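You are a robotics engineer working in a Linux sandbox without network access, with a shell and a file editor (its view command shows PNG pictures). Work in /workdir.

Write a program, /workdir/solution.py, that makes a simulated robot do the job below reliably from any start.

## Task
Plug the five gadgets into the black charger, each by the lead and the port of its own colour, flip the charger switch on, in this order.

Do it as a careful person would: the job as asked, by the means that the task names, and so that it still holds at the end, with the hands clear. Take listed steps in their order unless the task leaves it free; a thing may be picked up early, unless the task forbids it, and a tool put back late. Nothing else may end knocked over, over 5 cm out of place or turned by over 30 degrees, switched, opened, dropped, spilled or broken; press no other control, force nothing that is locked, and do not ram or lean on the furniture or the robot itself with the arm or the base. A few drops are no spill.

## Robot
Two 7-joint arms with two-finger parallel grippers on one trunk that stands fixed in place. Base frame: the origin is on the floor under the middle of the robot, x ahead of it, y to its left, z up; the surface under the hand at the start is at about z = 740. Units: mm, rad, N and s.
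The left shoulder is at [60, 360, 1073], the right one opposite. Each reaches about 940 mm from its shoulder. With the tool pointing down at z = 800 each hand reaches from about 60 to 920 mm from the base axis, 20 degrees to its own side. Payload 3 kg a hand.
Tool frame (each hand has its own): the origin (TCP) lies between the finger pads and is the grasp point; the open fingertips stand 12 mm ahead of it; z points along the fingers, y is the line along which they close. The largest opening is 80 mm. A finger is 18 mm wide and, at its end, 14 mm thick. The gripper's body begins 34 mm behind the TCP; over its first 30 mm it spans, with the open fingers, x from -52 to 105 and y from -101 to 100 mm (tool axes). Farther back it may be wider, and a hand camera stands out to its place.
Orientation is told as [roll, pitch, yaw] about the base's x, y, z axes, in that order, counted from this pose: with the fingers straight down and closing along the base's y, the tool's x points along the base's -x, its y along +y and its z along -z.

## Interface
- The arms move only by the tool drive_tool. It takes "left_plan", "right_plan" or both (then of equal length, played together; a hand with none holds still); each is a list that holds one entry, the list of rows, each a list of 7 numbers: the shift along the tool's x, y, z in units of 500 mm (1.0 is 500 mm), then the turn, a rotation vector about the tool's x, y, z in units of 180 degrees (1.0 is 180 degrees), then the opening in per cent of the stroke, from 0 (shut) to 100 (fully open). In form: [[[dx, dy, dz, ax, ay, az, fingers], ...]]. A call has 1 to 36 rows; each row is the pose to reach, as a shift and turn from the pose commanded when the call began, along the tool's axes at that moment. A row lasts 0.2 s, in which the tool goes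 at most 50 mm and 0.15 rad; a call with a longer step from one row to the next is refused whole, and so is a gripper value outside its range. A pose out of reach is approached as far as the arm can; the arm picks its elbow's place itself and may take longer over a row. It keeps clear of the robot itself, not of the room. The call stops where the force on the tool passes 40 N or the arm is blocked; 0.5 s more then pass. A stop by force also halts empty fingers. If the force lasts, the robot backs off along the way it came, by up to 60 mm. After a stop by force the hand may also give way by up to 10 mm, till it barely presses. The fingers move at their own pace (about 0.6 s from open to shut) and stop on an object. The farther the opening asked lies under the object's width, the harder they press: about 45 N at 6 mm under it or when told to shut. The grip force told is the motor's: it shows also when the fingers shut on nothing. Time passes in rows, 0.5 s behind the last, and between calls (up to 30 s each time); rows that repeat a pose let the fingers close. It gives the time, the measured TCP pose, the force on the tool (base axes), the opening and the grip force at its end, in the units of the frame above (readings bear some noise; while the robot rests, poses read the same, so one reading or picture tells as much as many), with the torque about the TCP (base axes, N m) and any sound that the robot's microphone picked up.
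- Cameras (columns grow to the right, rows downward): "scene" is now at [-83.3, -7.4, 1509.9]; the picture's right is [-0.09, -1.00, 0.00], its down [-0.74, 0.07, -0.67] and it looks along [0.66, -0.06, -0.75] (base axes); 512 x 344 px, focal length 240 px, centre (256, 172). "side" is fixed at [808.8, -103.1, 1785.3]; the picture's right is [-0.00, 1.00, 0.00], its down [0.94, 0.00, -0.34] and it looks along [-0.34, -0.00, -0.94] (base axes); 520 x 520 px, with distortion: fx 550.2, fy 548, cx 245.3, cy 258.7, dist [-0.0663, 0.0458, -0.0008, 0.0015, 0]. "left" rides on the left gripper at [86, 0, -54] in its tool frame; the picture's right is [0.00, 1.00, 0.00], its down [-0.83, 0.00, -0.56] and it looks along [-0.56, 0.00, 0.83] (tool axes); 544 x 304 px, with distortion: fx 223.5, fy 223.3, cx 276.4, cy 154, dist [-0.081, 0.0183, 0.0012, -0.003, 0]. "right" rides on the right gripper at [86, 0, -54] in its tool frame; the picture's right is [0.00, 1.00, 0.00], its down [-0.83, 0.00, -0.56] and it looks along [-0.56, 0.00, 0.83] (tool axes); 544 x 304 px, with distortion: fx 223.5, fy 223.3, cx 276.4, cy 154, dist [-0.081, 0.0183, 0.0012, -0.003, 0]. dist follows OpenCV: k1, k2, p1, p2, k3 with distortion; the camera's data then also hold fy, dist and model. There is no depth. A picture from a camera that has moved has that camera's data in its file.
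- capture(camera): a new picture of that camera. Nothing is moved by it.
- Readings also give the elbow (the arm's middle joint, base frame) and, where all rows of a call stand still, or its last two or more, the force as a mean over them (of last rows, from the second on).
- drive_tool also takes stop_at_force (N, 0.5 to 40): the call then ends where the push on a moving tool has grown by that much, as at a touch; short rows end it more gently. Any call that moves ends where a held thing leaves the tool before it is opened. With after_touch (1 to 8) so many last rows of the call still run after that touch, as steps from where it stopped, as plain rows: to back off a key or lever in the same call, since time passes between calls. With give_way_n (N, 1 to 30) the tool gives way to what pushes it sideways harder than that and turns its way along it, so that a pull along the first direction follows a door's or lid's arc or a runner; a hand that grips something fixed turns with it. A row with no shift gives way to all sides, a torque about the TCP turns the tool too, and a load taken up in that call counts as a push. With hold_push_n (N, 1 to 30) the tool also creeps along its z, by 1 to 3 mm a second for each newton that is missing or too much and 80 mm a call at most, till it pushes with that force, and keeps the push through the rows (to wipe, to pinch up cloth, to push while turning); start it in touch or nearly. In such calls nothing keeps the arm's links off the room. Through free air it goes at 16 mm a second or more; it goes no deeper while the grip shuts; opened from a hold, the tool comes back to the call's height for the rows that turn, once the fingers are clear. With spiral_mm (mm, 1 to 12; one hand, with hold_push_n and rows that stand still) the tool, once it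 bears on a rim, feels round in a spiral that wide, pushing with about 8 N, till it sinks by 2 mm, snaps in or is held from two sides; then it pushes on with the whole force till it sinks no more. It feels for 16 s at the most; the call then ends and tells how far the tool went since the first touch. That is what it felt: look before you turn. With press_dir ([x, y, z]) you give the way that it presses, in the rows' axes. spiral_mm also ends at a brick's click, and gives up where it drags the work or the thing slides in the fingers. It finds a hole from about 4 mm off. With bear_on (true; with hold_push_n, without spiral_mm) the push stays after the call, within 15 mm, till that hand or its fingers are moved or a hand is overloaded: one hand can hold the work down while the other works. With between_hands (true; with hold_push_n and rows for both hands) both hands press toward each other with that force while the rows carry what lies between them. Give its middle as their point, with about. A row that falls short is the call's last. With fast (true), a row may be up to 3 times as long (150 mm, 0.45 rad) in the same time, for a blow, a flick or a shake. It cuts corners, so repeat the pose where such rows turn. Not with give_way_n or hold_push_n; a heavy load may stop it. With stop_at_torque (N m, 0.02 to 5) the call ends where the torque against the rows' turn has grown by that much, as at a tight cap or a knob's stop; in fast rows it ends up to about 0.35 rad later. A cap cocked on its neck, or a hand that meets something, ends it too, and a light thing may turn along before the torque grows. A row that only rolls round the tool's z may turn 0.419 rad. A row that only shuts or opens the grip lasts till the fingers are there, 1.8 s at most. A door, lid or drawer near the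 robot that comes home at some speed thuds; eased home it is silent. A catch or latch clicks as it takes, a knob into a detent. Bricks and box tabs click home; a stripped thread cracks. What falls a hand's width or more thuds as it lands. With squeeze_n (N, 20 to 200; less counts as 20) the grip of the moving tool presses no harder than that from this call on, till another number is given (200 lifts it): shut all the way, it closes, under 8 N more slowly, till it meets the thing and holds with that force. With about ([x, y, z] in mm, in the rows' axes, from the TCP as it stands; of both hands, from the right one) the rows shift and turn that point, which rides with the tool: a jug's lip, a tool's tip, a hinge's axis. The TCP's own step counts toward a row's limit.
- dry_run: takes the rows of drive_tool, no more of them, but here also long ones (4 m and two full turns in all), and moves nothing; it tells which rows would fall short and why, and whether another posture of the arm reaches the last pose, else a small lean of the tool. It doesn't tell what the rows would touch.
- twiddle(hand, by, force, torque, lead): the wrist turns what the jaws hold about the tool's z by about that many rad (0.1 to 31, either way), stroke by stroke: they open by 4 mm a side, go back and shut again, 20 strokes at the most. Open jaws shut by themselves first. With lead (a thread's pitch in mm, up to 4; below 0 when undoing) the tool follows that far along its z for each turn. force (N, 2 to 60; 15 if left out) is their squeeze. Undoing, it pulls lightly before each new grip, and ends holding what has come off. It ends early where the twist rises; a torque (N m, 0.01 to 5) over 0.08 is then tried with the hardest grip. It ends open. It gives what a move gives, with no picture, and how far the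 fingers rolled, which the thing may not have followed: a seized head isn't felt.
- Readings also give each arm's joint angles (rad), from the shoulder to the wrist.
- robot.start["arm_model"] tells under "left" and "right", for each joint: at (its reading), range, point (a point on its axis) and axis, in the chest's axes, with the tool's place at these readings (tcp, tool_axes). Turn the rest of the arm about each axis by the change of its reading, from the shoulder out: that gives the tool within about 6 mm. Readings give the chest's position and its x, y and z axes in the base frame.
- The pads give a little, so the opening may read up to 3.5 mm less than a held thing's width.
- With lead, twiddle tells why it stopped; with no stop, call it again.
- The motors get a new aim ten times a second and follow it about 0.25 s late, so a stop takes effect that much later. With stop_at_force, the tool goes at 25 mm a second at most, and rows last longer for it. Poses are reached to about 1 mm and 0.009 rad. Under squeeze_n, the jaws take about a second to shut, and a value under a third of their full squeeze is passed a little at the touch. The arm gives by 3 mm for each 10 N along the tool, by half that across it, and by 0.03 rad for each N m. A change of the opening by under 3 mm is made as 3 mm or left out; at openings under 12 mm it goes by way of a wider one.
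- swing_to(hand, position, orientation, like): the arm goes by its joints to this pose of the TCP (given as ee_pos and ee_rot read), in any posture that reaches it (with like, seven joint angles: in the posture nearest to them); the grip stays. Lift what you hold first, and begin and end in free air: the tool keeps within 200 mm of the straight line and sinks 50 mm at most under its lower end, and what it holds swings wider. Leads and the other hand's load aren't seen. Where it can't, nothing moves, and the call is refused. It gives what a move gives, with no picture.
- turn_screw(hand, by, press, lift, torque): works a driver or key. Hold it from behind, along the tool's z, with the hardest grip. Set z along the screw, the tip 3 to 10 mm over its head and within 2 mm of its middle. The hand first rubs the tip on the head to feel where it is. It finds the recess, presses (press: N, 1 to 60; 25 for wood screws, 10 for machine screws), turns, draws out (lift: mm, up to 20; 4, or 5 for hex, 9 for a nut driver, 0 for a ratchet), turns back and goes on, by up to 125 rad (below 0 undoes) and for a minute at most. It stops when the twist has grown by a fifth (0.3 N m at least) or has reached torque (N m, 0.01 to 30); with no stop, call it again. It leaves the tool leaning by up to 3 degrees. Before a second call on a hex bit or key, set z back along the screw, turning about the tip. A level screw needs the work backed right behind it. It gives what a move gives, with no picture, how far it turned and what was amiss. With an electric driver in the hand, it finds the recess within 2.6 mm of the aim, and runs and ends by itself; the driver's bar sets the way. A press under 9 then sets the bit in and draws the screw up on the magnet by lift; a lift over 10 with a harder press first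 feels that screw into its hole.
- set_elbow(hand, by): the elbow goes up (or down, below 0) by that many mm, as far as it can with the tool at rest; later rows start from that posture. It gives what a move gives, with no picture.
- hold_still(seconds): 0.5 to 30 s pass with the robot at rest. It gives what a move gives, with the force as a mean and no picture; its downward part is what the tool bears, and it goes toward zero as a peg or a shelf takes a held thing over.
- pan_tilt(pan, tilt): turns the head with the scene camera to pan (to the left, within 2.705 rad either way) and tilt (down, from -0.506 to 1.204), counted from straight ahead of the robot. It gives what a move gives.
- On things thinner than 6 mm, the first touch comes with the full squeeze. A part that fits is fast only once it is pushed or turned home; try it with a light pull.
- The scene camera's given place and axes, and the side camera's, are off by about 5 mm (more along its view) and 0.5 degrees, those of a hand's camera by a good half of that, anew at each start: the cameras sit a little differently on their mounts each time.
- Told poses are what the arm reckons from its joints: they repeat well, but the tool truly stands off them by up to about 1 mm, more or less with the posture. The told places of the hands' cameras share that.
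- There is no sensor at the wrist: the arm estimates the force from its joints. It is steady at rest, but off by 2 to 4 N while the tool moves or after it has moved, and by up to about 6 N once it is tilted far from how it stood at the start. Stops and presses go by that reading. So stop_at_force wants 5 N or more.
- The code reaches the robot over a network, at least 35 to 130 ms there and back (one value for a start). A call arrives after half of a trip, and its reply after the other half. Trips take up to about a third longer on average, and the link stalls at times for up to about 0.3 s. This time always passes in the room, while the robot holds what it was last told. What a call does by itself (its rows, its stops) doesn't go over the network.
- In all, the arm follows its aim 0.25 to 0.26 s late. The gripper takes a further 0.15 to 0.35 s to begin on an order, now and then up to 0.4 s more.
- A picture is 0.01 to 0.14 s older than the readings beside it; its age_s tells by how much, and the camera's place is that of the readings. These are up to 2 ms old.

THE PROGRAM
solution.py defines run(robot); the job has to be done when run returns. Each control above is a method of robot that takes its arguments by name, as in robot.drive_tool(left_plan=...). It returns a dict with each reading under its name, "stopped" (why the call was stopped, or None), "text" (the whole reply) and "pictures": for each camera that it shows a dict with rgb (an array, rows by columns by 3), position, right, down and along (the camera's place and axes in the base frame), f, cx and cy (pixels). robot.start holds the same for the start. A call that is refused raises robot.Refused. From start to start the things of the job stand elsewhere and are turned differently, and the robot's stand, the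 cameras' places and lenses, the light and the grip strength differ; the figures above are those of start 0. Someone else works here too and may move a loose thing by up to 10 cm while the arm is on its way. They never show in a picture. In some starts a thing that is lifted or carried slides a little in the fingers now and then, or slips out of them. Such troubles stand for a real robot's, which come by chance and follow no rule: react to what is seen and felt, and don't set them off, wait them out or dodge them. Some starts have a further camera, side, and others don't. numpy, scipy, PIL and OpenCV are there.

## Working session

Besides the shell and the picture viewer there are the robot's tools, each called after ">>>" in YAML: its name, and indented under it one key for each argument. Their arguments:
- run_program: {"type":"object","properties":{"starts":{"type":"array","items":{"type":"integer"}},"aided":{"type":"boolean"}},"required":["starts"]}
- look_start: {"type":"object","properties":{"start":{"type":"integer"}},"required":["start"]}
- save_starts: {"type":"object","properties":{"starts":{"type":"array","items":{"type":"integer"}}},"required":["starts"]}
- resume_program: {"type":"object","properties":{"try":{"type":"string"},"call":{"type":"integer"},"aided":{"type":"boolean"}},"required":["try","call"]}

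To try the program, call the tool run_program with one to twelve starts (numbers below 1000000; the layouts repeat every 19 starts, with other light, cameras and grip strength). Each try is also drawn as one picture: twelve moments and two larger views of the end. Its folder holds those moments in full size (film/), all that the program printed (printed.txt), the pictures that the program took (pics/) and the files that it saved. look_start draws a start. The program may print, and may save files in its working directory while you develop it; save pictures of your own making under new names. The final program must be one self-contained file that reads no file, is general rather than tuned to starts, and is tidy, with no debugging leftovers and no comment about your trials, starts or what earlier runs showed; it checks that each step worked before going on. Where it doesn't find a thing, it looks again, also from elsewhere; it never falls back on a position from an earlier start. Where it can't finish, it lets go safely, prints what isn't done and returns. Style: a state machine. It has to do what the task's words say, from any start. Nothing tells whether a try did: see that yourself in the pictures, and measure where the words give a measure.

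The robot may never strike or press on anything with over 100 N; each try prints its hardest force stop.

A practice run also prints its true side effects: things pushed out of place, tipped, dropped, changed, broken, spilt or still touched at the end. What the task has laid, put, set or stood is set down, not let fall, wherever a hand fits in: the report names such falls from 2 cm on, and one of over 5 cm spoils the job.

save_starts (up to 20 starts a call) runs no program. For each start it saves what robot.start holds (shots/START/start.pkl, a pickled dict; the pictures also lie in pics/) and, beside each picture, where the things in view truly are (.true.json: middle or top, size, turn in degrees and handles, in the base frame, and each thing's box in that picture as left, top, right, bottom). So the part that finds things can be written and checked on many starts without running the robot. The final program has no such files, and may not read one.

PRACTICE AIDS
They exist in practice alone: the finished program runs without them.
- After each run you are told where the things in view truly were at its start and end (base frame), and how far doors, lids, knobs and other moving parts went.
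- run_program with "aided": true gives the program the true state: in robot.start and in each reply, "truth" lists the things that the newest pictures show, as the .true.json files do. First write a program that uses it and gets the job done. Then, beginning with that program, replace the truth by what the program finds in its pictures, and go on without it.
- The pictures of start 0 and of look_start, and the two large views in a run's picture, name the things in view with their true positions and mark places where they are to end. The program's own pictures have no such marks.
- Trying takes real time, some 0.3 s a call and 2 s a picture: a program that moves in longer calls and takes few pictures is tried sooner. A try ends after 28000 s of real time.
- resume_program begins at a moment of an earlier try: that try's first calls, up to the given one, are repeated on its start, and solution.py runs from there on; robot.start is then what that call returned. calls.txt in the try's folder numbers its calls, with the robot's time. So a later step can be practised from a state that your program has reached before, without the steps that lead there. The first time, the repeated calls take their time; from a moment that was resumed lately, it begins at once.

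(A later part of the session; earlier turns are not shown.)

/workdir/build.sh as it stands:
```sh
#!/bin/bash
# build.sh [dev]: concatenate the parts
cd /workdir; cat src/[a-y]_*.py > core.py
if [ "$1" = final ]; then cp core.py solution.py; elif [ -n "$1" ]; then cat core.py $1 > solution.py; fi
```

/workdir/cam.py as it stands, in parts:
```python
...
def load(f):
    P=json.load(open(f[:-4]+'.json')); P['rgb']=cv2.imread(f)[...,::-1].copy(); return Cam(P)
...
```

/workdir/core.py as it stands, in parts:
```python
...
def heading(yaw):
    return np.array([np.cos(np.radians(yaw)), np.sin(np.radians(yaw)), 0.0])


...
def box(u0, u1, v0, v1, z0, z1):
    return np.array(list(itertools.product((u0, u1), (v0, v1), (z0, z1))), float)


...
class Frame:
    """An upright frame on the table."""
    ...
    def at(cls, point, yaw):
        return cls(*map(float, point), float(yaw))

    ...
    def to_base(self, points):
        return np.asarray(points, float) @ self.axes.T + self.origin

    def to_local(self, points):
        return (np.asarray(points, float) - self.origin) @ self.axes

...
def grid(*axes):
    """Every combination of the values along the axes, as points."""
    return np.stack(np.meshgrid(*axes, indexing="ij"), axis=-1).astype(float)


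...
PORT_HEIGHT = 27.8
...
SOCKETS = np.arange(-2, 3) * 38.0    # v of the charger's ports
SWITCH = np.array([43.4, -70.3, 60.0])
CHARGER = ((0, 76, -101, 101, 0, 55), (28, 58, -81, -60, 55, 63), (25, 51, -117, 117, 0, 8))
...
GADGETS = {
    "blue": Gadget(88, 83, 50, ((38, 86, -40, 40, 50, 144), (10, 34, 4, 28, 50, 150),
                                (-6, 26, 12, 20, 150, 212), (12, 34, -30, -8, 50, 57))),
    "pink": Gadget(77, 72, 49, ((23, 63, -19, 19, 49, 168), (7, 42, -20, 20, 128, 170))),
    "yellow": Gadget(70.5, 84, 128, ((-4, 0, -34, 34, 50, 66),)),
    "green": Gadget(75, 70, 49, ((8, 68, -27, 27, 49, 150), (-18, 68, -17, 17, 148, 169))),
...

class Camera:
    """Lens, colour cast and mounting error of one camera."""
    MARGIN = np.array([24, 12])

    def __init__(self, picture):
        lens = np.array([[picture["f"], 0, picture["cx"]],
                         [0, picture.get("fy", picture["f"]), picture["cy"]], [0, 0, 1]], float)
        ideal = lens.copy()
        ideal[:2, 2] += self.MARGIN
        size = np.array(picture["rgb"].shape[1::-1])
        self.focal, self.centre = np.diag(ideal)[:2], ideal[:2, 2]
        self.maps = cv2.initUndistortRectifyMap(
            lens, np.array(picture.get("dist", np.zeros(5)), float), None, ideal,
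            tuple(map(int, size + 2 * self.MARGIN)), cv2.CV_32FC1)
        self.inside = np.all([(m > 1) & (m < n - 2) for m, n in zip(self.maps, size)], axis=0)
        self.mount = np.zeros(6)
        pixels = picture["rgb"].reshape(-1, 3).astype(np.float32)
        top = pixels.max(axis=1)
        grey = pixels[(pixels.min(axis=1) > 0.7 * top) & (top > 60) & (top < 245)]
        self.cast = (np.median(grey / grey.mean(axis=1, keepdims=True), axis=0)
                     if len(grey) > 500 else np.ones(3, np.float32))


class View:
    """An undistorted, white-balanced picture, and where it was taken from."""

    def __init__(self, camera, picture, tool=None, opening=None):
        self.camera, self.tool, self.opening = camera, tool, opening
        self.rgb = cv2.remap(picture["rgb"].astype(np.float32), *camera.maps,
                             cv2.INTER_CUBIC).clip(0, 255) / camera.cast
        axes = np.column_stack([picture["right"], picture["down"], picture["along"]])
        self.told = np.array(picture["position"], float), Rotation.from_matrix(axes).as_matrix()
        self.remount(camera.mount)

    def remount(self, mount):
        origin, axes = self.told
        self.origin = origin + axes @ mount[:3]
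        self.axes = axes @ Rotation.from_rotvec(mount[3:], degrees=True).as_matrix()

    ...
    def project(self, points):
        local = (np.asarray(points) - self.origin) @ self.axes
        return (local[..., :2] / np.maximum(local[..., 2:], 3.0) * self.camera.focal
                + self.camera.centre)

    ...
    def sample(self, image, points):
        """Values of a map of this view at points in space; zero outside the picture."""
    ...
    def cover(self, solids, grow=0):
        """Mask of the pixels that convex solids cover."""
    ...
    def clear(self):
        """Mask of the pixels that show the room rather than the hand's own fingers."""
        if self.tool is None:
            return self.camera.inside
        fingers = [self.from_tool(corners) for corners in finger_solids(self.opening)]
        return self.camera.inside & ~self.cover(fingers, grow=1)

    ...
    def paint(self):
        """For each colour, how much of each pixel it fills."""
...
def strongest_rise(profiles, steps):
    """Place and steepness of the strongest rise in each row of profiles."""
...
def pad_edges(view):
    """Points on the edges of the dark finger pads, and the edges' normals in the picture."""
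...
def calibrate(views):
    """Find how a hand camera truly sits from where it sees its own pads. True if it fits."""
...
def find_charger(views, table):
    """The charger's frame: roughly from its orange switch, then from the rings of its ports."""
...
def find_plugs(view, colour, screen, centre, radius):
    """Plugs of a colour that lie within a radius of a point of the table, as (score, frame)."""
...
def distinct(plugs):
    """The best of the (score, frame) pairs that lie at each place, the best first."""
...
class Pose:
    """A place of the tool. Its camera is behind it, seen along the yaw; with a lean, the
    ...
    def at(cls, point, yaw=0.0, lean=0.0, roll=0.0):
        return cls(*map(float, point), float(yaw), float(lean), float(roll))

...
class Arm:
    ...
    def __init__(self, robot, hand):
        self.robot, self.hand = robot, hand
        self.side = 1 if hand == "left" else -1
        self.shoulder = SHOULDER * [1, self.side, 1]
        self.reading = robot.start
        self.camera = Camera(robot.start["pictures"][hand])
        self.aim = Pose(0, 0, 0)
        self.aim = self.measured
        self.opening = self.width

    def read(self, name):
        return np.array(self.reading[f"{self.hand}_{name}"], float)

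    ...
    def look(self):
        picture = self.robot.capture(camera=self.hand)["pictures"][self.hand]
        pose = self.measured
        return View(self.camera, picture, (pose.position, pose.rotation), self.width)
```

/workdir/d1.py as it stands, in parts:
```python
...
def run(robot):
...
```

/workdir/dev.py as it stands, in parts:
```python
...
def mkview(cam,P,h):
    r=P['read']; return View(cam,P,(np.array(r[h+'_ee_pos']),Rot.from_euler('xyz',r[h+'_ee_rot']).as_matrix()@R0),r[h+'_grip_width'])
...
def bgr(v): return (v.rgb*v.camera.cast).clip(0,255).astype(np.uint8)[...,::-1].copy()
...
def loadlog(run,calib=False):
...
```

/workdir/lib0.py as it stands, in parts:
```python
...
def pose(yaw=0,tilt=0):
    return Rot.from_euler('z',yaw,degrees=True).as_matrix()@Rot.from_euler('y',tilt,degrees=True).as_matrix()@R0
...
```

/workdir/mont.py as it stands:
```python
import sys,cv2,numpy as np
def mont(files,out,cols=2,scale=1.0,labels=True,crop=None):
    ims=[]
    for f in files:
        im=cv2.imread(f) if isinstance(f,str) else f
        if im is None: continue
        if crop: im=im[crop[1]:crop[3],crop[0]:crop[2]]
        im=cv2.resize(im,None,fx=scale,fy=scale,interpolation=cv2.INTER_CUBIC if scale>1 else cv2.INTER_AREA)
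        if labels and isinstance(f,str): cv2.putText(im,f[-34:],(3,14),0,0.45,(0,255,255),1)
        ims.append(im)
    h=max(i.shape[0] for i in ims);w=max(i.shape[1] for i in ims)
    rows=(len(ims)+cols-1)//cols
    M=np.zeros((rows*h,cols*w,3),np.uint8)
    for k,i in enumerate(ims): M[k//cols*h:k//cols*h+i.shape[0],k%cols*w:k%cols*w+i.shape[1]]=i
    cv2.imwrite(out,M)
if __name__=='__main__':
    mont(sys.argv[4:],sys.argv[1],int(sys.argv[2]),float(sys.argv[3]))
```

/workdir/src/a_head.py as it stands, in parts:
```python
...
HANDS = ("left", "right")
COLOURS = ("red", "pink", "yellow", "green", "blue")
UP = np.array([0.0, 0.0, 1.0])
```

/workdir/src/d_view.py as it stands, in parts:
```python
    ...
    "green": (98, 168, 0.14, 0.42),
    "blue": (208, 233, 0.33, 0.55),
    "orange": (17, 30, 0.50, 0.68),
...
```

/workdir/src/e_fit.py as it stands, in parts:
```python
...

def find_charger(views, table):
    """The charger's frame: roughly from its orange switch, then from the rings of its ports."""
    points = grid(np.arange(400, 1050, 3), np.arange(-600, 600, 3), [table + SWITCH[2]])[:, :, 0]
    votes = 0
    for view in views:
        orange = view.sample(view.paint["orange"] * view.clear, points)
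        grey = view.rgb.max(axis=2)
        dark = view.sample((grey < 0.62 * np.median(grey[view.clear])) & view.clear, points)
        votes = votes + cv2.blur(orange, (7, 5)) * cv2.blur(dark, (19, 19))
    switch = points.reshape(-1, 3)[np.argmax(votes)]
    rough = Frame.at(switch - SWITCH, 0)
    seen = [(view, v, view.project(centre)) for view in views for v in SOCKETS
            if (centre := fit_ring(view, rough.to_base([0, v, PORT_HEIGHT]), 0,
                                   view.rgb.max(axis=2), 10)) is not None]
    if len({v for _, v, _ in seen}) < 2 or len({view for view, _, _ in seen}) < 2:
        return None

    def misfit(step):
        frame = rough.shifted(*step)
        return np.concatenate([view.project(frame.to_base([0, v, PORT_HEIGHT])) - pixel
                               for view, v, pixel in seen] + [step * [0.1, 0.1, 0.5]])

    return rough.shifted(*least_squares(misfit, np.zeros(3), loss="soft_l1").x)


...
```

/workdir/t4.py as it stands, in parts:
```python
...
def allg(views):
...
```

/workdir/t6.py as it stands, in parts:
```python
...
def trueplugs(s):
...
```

View /workdir/v/a.png

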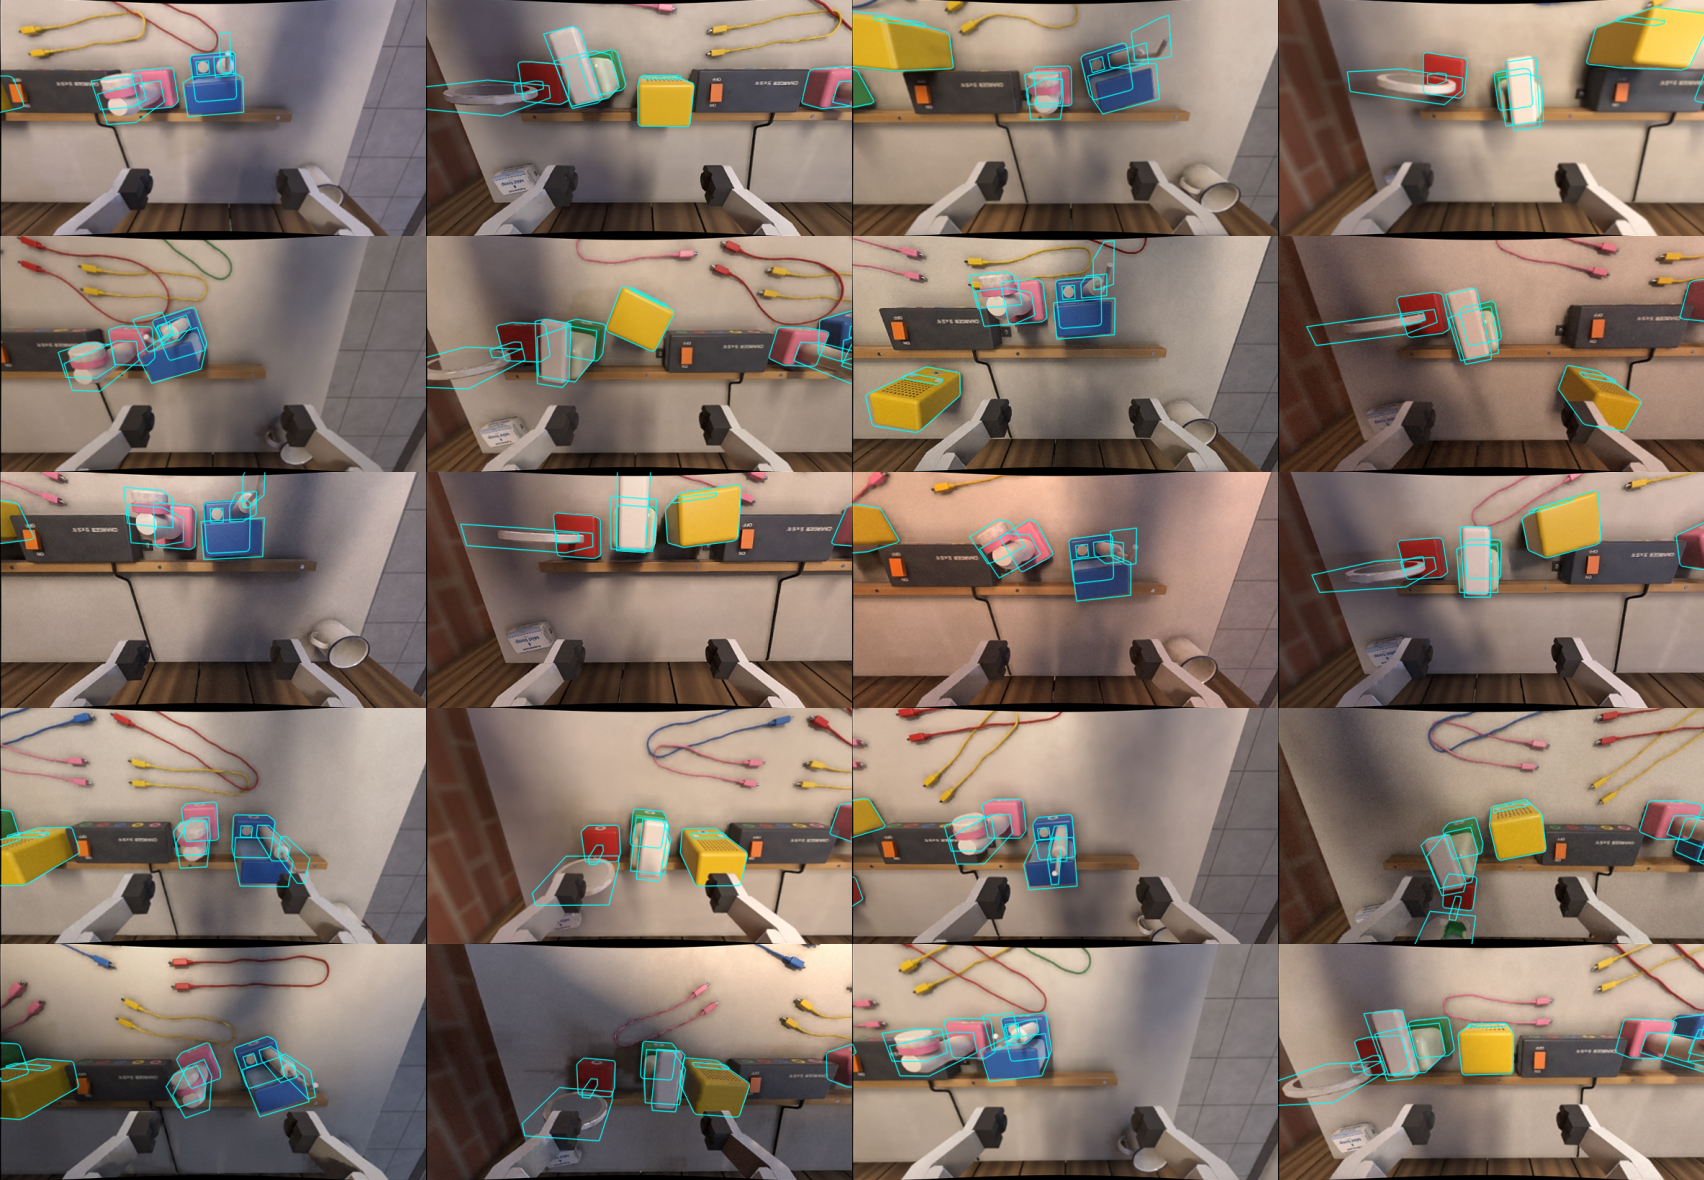

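View /workdir/v/b.png

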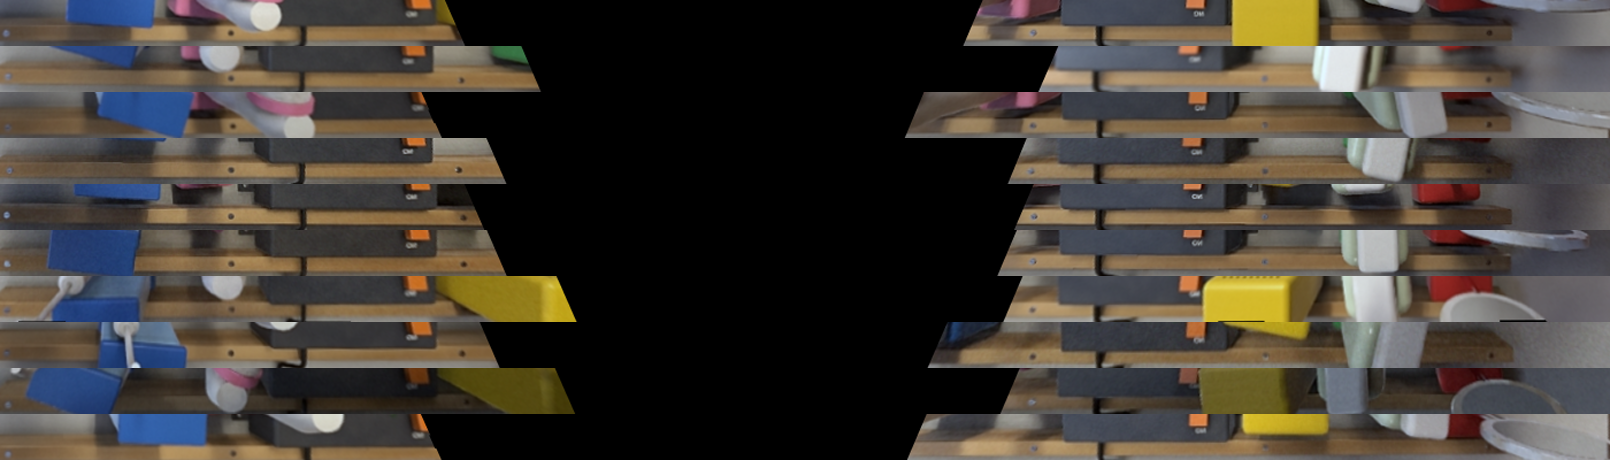

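```bash
cd /workdir && cat > t8.py <<'E'
from dev import *
ims=[]
for s,h in ((115,'left'),(115,'right'),(117,'left'),(123,'right')):
    L=loadlog(f'runs/009_start{s}'); V=[v for v in L['V'] if v.hand==h]
    print(s,h,[calibrate([v]) and v.camera.mount.round(1).tolist() for v in V])
    for v in V:
        v.remount(np.zeros(6)); im=bgr(v); im=(255*(im/255.)**.6).astype(np.uint8)
        x0,x1,y0,y1=150,450,205,315; k=3
        im=cv2.resize(im[y0:y1,x0:x1],None,fx=k,fy=k,interpolation=cv2.INTER_CUBIC)
        for p in v.project(pad_edges(v)[0]): cv2.circle(im,tuple(((p-[x0,y0]+.5)*k).astype(int)),2,(255,0,255),-1)
        ims.append(im)
mont(ims,'v/a.png',4,0.45)
E
python3 t8.py
```

```text
115 left [[0.0, 3.0, -2.6, -0.0, 0.0, 0.1], [0.3, 2.6, -2.2, -0.0, 0.0, 0.1], [0.1, 2.4, -3.2, -0.0, 0.0, 0.0], [-0.1, 3.3, -2.8, -0.0, 0.0, 0.0]]
115 right [[1.3, 2.0, -0.4, -0.0, -0.0, -0.2], [1.3, 1.5, 0.2, -0.0, -0.0, -0.2], [1.0, 2.0, -0.3, -0.0, -0.0, -0.1], [0.8, 2.4, -0.4, -0.0, -0.0, -0.1]]
117 left [[0.2, 2.1, -4.0, -0.0, -0.0, 0.1], [-0.4, 2.3, -4.1, -0.0, 0.0, 0.0], [0.1, 0.9, -4.7, -0.0, -0.0, -0.1], [0.2, 1.9, -4.4, -0.0, -0.0, -0.1]]
123 right [[0.1, 5.0, 0.2, -0.0, -0.0, -0.0], [-0.5, 4.2, 0.5, -0.0, -0.0, -0.0], [-0.1, 5.0, 0.3, -0.0, 0.0, 0.0], [-0.1, 4.7, 0.4, -0.0, 0.0, -0.1]]
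```

View /workdir/v/a.png

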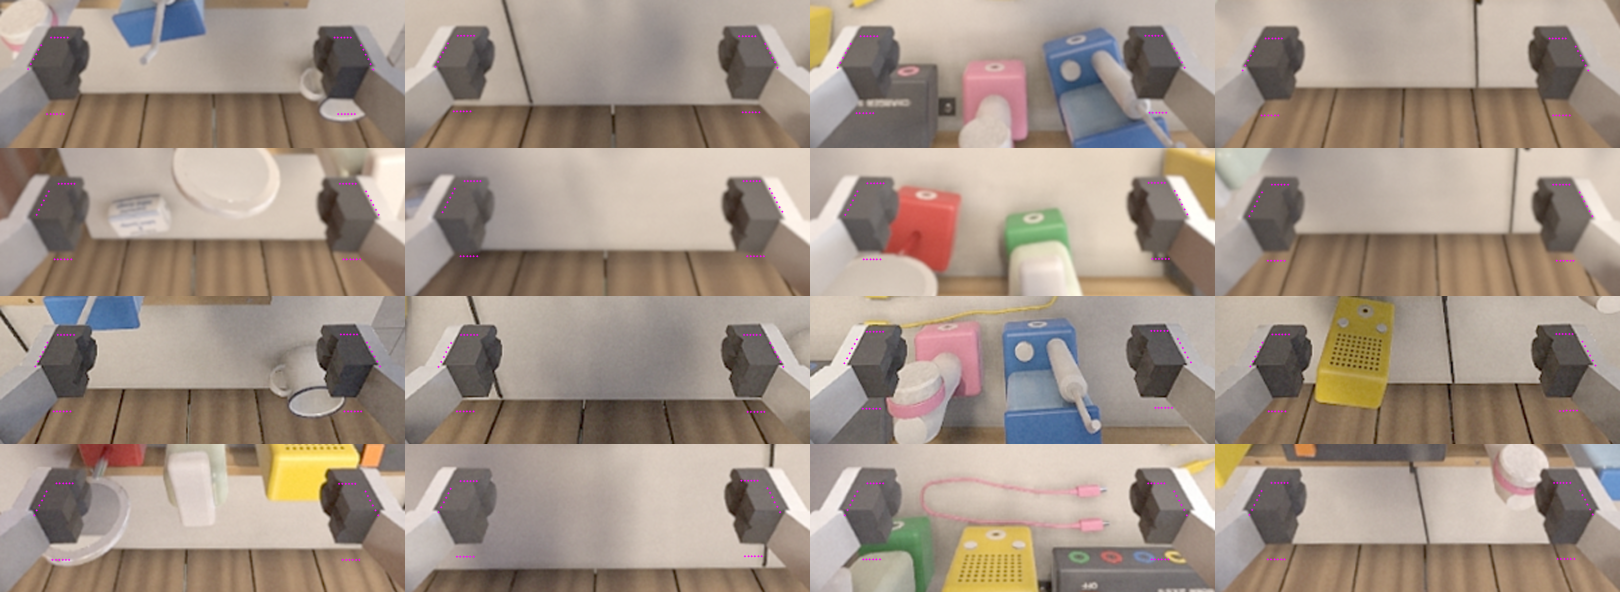

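```bash
cd /workdir && python3 - <<'E'
from dev import *
for s in (115,123):
    L=loadlog(f'runs/009_start{s}')
    for h in HANDS:
        S=L['start']; P=L['pics'][h]; v=mkview(Camera(P),dict(P,read=S),h)
        for v in [v]+[v for v in L['V'] if v.hand==h]:
            p,R=v.tool; print(s,h,R.T@(v.told[0]-p),Rot.from_matrix(R.T@v.told[1]).as_euler('zyx',degrees=True),v.opening)
    print([ (c[3]['right_ee_pos'],c[3]['right_ee_rot']) for c in L['calls'][:11] if c[1]=='drive_tool'])
E
```

```text
115 left [ 86.    0.9 -53.8] [ 90.01 -34.22   0.03] 80.0
115 left [ 86.11   0.9  -53.53] [ 90.01 -34.3    0.05] 80.0
115 left [ 86.27   0.67 -54.26] [ 89.93 -34.32   0.04] 80.0
115 left [ 85.16   0.71 -53.75] [ 90.01 -34.11  -0.02] 80.0
115 left [ 86.31   1.09 -53.26] [ 90.06 -34.31   0.07] 80.0
115 right [ 86.01  -0.8  -54.43] [ 89.98 -34.3    0.02] 80.0
115 right [ 86.1  -1.1 -54.5] [ 90.01 -34.2    0.01] 80.0
115 right [ 86.11  -1.   -55.21] [ 90.05 -34.33   0.05] 80.0
115 right [ 86.2   -0.77 -54.51] [ 90.07 -34.28  -0.02] 80.0
115 right [ 86.41  -0.55 -54.13] [ 90.04 -34.29   0.03] 80.0
[([517.9, -144.7, 1154.7], [0.0, 0.002, 0.0]), ([331.1, -519.9, 1059.6], [0.0, 0.002, 0.0]), ([331.0, -519.7, 1059.9], [0.0, 0.0, 0.0]), ([330.8, -520.0, 1060.1], [0.0, 0.0, 0.0]), ([330.9, -519.7, 1060.1], [0.0, 0.002, 0.0]), ([330.8, -519.9, 1060.1], [0.0, 0.0, 0.0]), ([330.9, -519.8, 1060.1], [0.0, 0.002, 0.0])]
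123 left [ 86.6    0.57 -53.6 ] [ 90.1  -34.32   0.05] 80.1
123 left [ 86.6    0.67 -53.6 ] [ 90.1  -34.33   0.07] 80.1
123 left [ 86.25   0.7  -53.69] [ 90.08 -34.35   0.02] 80.1
123 left [ 85.99   0.63 -53.87] [ 90.01 -34.23  -0.08] 80.1
123 left [ 86.57   1.04 -53.77] [ 90.05 -34.33   0.02] 80.1
123 right [ 87.   -0.9 -53.7] [ 89.96 -34.3   -0.02] 80.1
123 right [ 87.   -0.8 -53.4] [ 89.95 -34.31  -0.04] 80.1
123 right [ 86.89  -0.23 -54.14] [ 90.02 -34.43  -0.05] 80.1
123 right [ 87.38  -0.68 -53.81] [ 89.98 -34.28  -0.01] 80.1
123 right [ 87.01  -0.63 -53.53] [ 90.08 -34.37   0.01] 80.1
[([485.7, -287.0, 1075.6], [0.0, 0.0, 0.0]), ([330.8, -520.8, 1059.9], [0.0, 0.0, 0.002]), ([330.8, -520.4, 1060.0], [0.0, 0.0, 0.002]), ([330.8, -520.5, 1060.0], [0.0, 0.0, 0.002]), ([330.8, -520.5, 1060.0], [0.0, 0.0, 0.002]), ([330.8, -520.3, 1060.1], [0.0, 0.0, 0.0]), ([330.5, -520.2, 1060.1], [0.0, 0.0, 0.002])]
```

```bash
cd /workdir && python3 - <<'E'
s=open('src/d_view.py').read()
s=s.replace('''    """Lens, colour cast and mounting error of one camera."""
    MARGIN = np.array([24, 12])

    def __init__(self, picture):
''','''    """Lens, colour cast and mounting of a hand camera, from a picture taken at rest."""
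    MARGIN = np.array([24, 12])

    def __init__(self, picture, tool):
        origin, axes = told_place(picture)
        self.tool = (tool.position - origin) @ axes, axes.T @ tool.rotation
''')
s=s.replace('''class Camera:''','''def told_place(picture):
    axes = np.column_stack([picture["right"], picture["down"], picture["along"]])
    return np.array(picture["position"], float), Rotation.from_matrix(axes).as_matrix()


class Camera:''')
s=s.replace('''    def __init__(self, camera, picture, tool=None, opening=None):
        self.camera, self.tool, self.opening = camera, tool, opening
''','''    def __init__(self, camera, picture, opening):
        self.camera, self.opening = camera, opening
''')
s=s.replace('''        axes = np.column_stack([picture["right"], picture["down"], picture["along"]])
        self.told = np.array(picture["position"], float), Rotation.from_matrix(axes).as_matrix()
''','''        self.told = origin, axes = told_place(picture)
        self.tool = origin + axes @ camera.tool[0], axes @ camera.tool[1]
''')
s=s.replace('''        if self.tool is None:
            return self.camera.inside
''','')
open('src/d_view.py','w').write(s)
s=open('src/f_arm.py').read()
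s=s.replace('''        self.camera = Camera(robot.start["pictures"][hand])
''','').replace('''        self.opening = self.width

''','''        self.opening = self.width
        self.camera = Camera(robot.start["pictures"][hand], self.aim)

''').replace('''        pose = self.measured
        return View(self.camera, picture, (pose.position, pose.rotation), self.width)''','''        return View(self.camera, picture, self.width)''')
open('src/f_arm.py','w').write(s)
open('dev.py','w').write('''import pickle,glob,numpy as np,cv2,json,time
from scipy.spatial.transform import Rotation as Rot
import core; from core import *
from mont import mont
def startcam(S,P,h):
    r,p,y=np.degrees(S[h+'_ee_rot']); return Camera(P,Pose.at(S[h+'_ee_pos'],y,-p,r))
def pngviews(run,s,h):
    S=pickle.load(open(f'shots/{s}/start.pkl','rb')); c=startcam(S,S['pictures'][h],h); out=[]
    for f in sorted(glob.glob(f'{run}/pics/*_{h}.png')):
        J=json.load(open(f[:-4]+'.json')); J['rgb']=cv2.imread(f)[...,::-1].copy(); out.append(View(c,J,80))
    return out
def bgr(v): return (v.rgb*v.camera.cast).clip(0,255).astype(np.uint8)[...,::-1].copy()
def truth(s):
    T={}
    for f in glob.glob(f'shots/{s%19}/pics/*.true.json'):
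        for t in json.load(open(f))['things']: T[t['name'],tuple(t['centre'])]=t
    return list(T.values())
def loadlog(run,calib=False,only=None):
    L=pickle.load(open((run if run.startswith('runs') else glob.glob(f'runs/{run}')[0])+'/log.pkl','rb'))
    cams={h:startcam(L['start'],L['pics'][h],h) for h in HANDS}; V=[]
    for r in L['views']:
        cams[r['hand']].mount=r['mount']
    for i,r in enumerate(L['views']):
        if only and not only(i,r): continue
        P=dict(r['pic'],rgb=cv2.imdecode(np.frombuffer(r['png'],np.uint8),1))
        v=View(cams[r['hand']],P,r['opening']); v.hand=r['hand']; v.n=r['n']; v.i=i; v.note=r['note']; V.append(v)
    if calib:
        L['ok']=[bool(calibrate([v for v in V if v.hand==h][:4])) for h in HANDS]
    L['V']=V; return L
np.set_printoptions(precision=2,suppress=True,linewidth=170)
''')
E
./build.sh; cat > t9.py <<'E'
from dev import *
from t4 import *
rows=[]; ends=[]
for s in range(114,124):
    L=loadlog(f'runs/009_start{s}',True); views=L['V']; ch=find_charger(views,740); G,_=allg(views); print(L['ok'],end='')
    for v in views:
        occ=v.cover([f.to_base(box(*b)) for g,f in G.items() for b in GADGETS[g].boxes]+[ch.to_base(box(*b)) for b in CHARGER],4)|~v.clear
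        us=np.arange(40,150,.5); vs=np.arange(-440,440,4.)
        P=ch.to_base(grid(vs,us,[0])[:,:,0]); o=ch.to_local(v.origin)
        sat=cv2.cvtColor(v.rgb,cv2.COLOR_RGB2HSV)[...,1]; r=(v.rgb[...,0]-v.rgb[...,2])/(v.rgb.sum(2)+10)
        ok=(v.sample(occ,P)[:,50:].max(1)<.1)&(v.sample(v.clear,P).min(1)>.9)&(abs(vs-o[1])<250)
        if ok.sum()<8: continue
        us=np.arange(40,190,.5); P=ch.to_base(grid(vs[ok],us,[0])[:,:,0])
        pr=np.median(v.sample(r,P),0)[None].astype(np.float32)
        a,_=strongest_rise(pr,us); b,_=strongest_rise(-pr,us); rows.append((o[0],o[2],a[0],b[0]))
        vs=np.arange(-600,600,1.); pr=v.sample(r,ch.to_base(grid([94,97,100],vs,[30])[:,:,0])).mean(0)[None].astype(np.float32)
        if o[1]>200: ends.append(strongest_rise(-pr[:,1040:1110],vs[1040:1110])[0][0])
        if o[1]<-200: ends.append(strongest_rise(pr[:,90:160],vs[90:160])[0][0])
R=np.array(rows); print(len(R)); 
def f(x):
    u0,u1,h=x; k=R[:,1]/(R[:,1]-h); pf=R[:,0]+(u0-R[:,0])*k; pb=R[:,0]+(u1-R[:,0])*k
    return np.r_[np.minimum(u0,pf)-R[:,2],np.maximum(u1,pb)-R[:,3]]
x=least_squares(f,[85,105,30],loss='cauchy').x; print(x,np.median(abs(f(x))),np.round(sorted(ends)))
E
python3 t9.py; python3 t7.py | awk 'NR%2==0'
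```

```text
[True, True][True, True][True, True][True, True][True, True][True, True][True, True][True, True][True, True][True, True]      r:1.27,1.27,0.11X p:1.26,1.26 y:1.29,1.29,0.34X g:1.24,1.23 b:1.24,0.78
      r:1.26,1.16X p:1.22,1.01,0.31X y:1.27,1.26 g:1.05,1.04X b:1.01,1.01
      r:1.30,1.29,0.32X p:1.26,1.25 y:1.28,1.26 g:1.27,1.22 b:1.25,0.70,0.26X
      r:1.29,1.24 p:1.30,1.28 y:1.26,1.25 g:1.27,1.27 b:1.24,1.12
      r:1.24,1.10 p:1.29,1.28,0.28X y:1.29,1.28,0.77X g:1.28,1.26,0.51X b:1.24,1.23
      r:1.27,1.25,0.41X p:1.27,1.26,0.28X y:1.29,1.25,0.51X g:1.23,0.92X b:0.83,0.74X
      r:1.29,1.27 p:1.28,1.27,0.30X y:1.27,1.25 g:1.26,1.16,0.29X b:1.26,1.25
      r:1.30,1.29 p:1.26,1.25,0.35X y:1.29,1.29 g:1.23,1.22 b:1.24,1.23
      r:1.29,1.29,0.60X p:1.30,1.25,0.51X y:1.27,1.25 g:1.27,1.09X b:1.13,1.04Traceback (most recent call last):
  File "/workdir/t9.py", line 7, in <module>
    occ=v.cover([f.to_base(box(*b)) for g,f in G.items() for b in GADGETS[g].boxes]+[ch.to_base(box(*b)) for b in CHARGER],4)|~v.clear
                                                                                     ^^^^^^^^^^
AttributeError: 'NoneType' object has no attribute 'to_base'
Traceback (most recent call last):
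  File "/workdir/t7.py", line 8, in <module>
    print(s%19,L['ok'],'ch',ch.origin[:2].round(),(ch.to_base(SWITCH)-sw)[:2].round(1),round(ch.yaw,1),' '.join(f"{c[0]}:{75-ch.to_local(f.to_base([GADGETS[c].depth,0,0]))[0]:.0f},{ch.to_local(f.origin)[1]:.0f},{f.yaw:.0f}({info[c][1]:.2f})" for c,f in sorted(G.items(),key=lambda t:-t[1].y)))
                            ^^^^^^^^^
AttributeError: 'NoneType' object has no attribute 'origin'
```

```bash
cd /workdir && cat > t8.py <<'E'
from dev import *
from t6 import trueplugs
L=loadlog('runs/009_start123',True); views=L['V']; table=740
points = grid(np.arange(400, 1050, 3), np.arange(-600, 600, 3), [table + SWITCH[2]])[:, :, 0]; votes=0
for view in views:
    orange = view.sample(view.paint["orange"] * view.clear, points); grey = view.rgb.max(axis=2)
    dark = view.sample((grey < 0.62 * np.median(grey[view.clear])) & view.clear, points)
    x=cv2.blur(orange, (7, 5)) * cv2.blur(dark, (19, 19)); votes=votes+x
    px=view.project(np.array([757,-170,800.])).round().astype(int)
    if 0<px[0]<590 and 0<px[1]<320: print(x[119,143].round(2),cv2.cvtColor(view.rgb,cv2.COLOR_RGB2HSV)[px[1],px[0]],end=' ')
print(points.reshape(-1,3)[np.argmax(votes)],votes.max())
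ims=[]
for s,c in ((115,'red'),(115,'green'),(119,'green'),(119,'blue'),(122,'green'),(118,'yellow'),(122,'red'),(116,'blue')):
    L=loadlog(f'runs/009_start{s}',True); TP=trueplugs(s); ctr=np.mean([f.origin for f in TP[c]],0)
    v=L['V'][2 if ctr[1]>0 else 6]; A=distinct([p for w in L['V'] for p in find_plugs(w,c,~w.clear,ctr,110)])
    r=np.arange(-70,70,.35); im=v.sample(v.rgb,ctr+grid(-r,-r,[6])[:,:,0])[...,::-1].clip(0,255).astype(np.uint8).copy()
    def px(p): return tuple((200-(p-ctr)[1::-1]/.35).astype(int))
    for f in TP[c]: cv2.arrowedLine(im,px(f.origin),px(f.to_base([22,0,0])),(255,255,255),1)
    for q,f in A: cv2.arrowedLine(im,px(f.origin),px(f.to_base([22,0,0])),(0,0,0),1); cv2.putText(im,f'{q:.2f}',px(f.origin),0,.5,(0,0,0))
    ims.append(im)
mont(ims,'v/a.png',4,1)
E
python3 t8.py
```

```text
0.09 [26.68  0.84 54.78] 0.64 [ 26.72   0.83 207.28] 0.38 [ 26.14   0.76 228.73] 0.6 [ 24.15   0.68 220.14] 0.69 [ 25.45   0.81 173.95] [ 745. -168.  800.] 2.4740174
```

View /workdir/v/a.png

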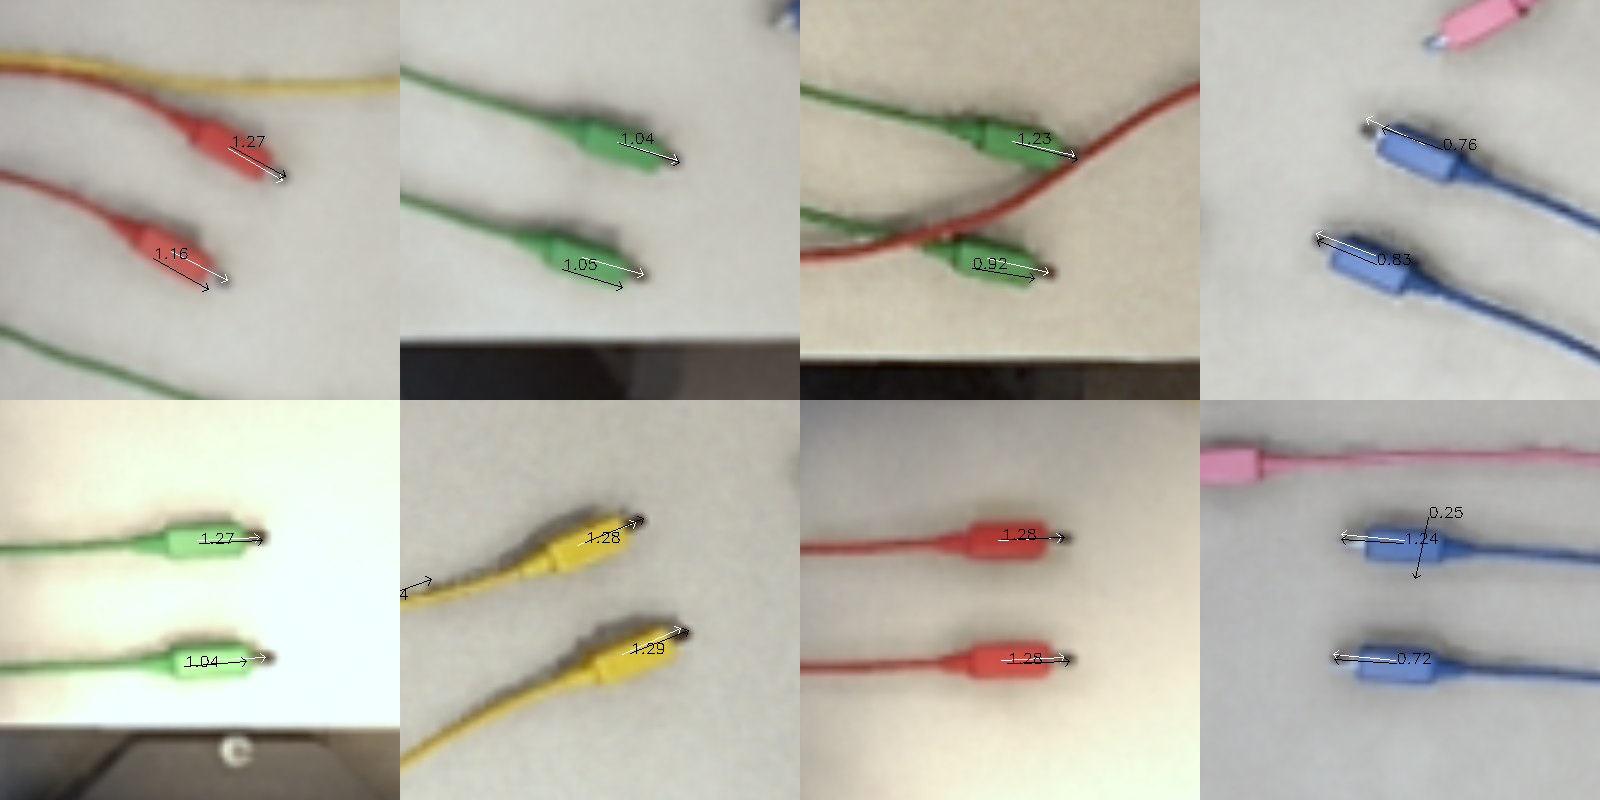

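```bash
cd /workdir && python3 - <<'E'
s=open('src/e_fit.py').read()
a=s.index('def find_charger'); b=s.index('    seen = [(view, v, view.project(centre))')
s=s[:a]+'''def find_charger(views, table):
    """The charger's frame, from its row of coloured rings and its orange switch."""
    places = grid(np.arange(400, 1000, 2), np.arange(-500, 500, 2), [table])[:, :, 0]
    spokes = [np.cos(a) * heading(90) + np.sin(a) * UP for a in np.arange(6) * np.pi / 3]
    rings = switch = 0
    for view in views:
        paint = np.max([view.paint[colour] for colour in COLOURS], axis=0) * view.clear
        on, off = (np.mean([view.sample(paint, places + PORT_HEIGHT * UP + radius * spoke)
                            for spoke in spokes], axis=0) for radius in (9, 17))
        hole = view.sample(paint, places + PORT_HEIGHT * UP)
        rings = rings + np.maximum(on - off - 0.5 * hole, 0) ** 2
        switch = switch + view.sample(view.paint["orange"] * view.clear, places + SWITCH)
    row = sum(np.roll(np.sqrt(rings), int(v / 2), axis=1) for v in SOCKETS)
    rough = Frame.at(places.reshape(-1, 3)[np.argmax(cv2.blur(row, (3, 3)) ** 2
                                                     * cv2.blur(switch, (9, 9)))], 0)
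'''+s[b:]
open('src/e_fit.py','w').write(s)
E
./build.sh; python3 t9.py; cat > t8.py <<'E'
from dev import *
from t6 import trueplugs
im=np.full((500,900,3),255,np.uint8)
for s in range(114,124):
    L=loadlog(f'runs/009_start{s}',True); TP=trueplugs(s); ch=[t for t in truth(s) if 'switch' in t['name']][0]['centre']
    for v in L['V']:
        ref=np.percentile(L['pics'][v.hand]['rgb'].max(2),75); H=cv2.cvtColor(cv2.GaussianBlur(v.rgb,(0,0),.6),cv2.COLOR_RGB2HSV)
        P=grid(np.arange(320,ch[0]-150,9),np.arange(-550,550,9),[740])[:,:,0]
        bg=cv2.cvtColor(cv2.medianBlur(v.rgb.clip(0,255).astype(np.uint8),21).astype(np.float32),cv2.COLOR_RGB2HSV)
        X=v.sample(bg,P)[v.sample(cv2.erode(v.clear*np.uint8(1),np.ones((15,15))),P)>.99]; X=X[(X[:,0]>206)&(X[:,0]<235)]
        for x in X: cv2.circle(im,(int(x[2]/ref*500),int(500-x[1]*600)),1,(0,0,0),-1)
        for q,f in find_plugs(v,'blue',~v.clear,TP['blue'][0].origin,80):
            if q>.4:
                for x in v.sample(H,f.to_base(grid([-8,-4,0,4,8],[-1,1],[9])[:,:,0])).reshape(-1,3): cv2.circle(im,(int(x[2]/ref*500),int(500-x[1]*600)),2,(0,0,255),-1)
for k in range(1,9): cv2.line(im,(0,500-k*60),(900,500-k*60),(200,200,200)); cv2.putText(im,f'.{k}',(0,500-k*60),0,.4,(0,0,0)); cv2.line(im,(k*100,0),(k*100,500),(200,200,200)); cv2.putText(im,f'{k/5}',(k*100,495),0,.4,(255,0,0))
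cv2.imwrite('v/a.png',im)
E
python3 t8.py
```

```text
[True, True][True, True][True, True][True, True][True, True][True, True][True, True][True, True][True, True][True, True]52
[66.5  77.75 46.07] 24.650516988333116 [-509. -509. -509. -507. -499. -493. -483. -480. -478. -476. -475. -474. -474. -473. -470. -443.  442.  469.  471.  472.  473.  474.  475.  475.  475.  476.  476.]
```

View /workdir/v/a.png

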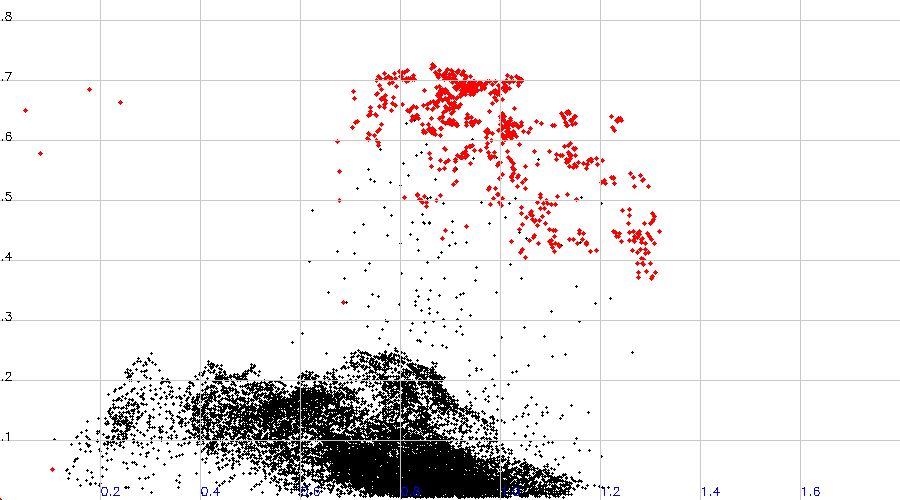

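```bash
cd /workdir && sed -i 's/"blue": (208, 233, 0.33, 0.55)/"blue": (208, 233, 0.26, 0.46)/' src/d_view.py && ./build.sh && cat > t8.py <<'E'
from dev import *
import sys
V={h:pngviews('runs/003_start0',0,h) for h in HANDS}
for h in HANDS:
    calibrate(V[h][:1]+V[h][-3:])
    for v in V[h]: v.remount(v.camera.mount)
ch=find_charger(V['left']+V['right'],740); print(ch)
u0,u1,hh,e=map(float,sys.argv[1:5]); ims=[]
for v,end in ((V['left'][1],1),(V['left'][3],1),(V['left'][4],1),(V['left'][6],1),(V['right'][-1],-1),(V['right'][-2],-1),(V['right'][-3],-1),(V['right'][2],-1)):
    B=ch.to_base(box(u0,u1,end*e,end*(e-110),0,hh)); c=v.project(B[:].mean(0)).astype(int); k=3
    M=np.float32([[k,0,200-k*c[0]],[0,k,200-k*c[1]]]); im=cv2.warpAffine(bgr(v),M,(400,400),flags=cv2.INTER_CUBIC); im=(255*(im/255)**.7).astype(np.uint8)
    px=(v.project(B)-c)*k+200
    for i in range(8):
        for b in (1,2,4):
            if not i&b: cv2.line(im,tuple(px[i].astype(int)),tuple(px[i|b].astype(int)),(255,255,0),1)
    ims.append(im)
mont(ims,'v/a.png',4,1)
E
python3 t8.py 87 105 30 473
```

```text
Frame(x=663.1777379069033, y=-49.37705384242675, z=740.0, yaw=-0.13316144507767097)
```

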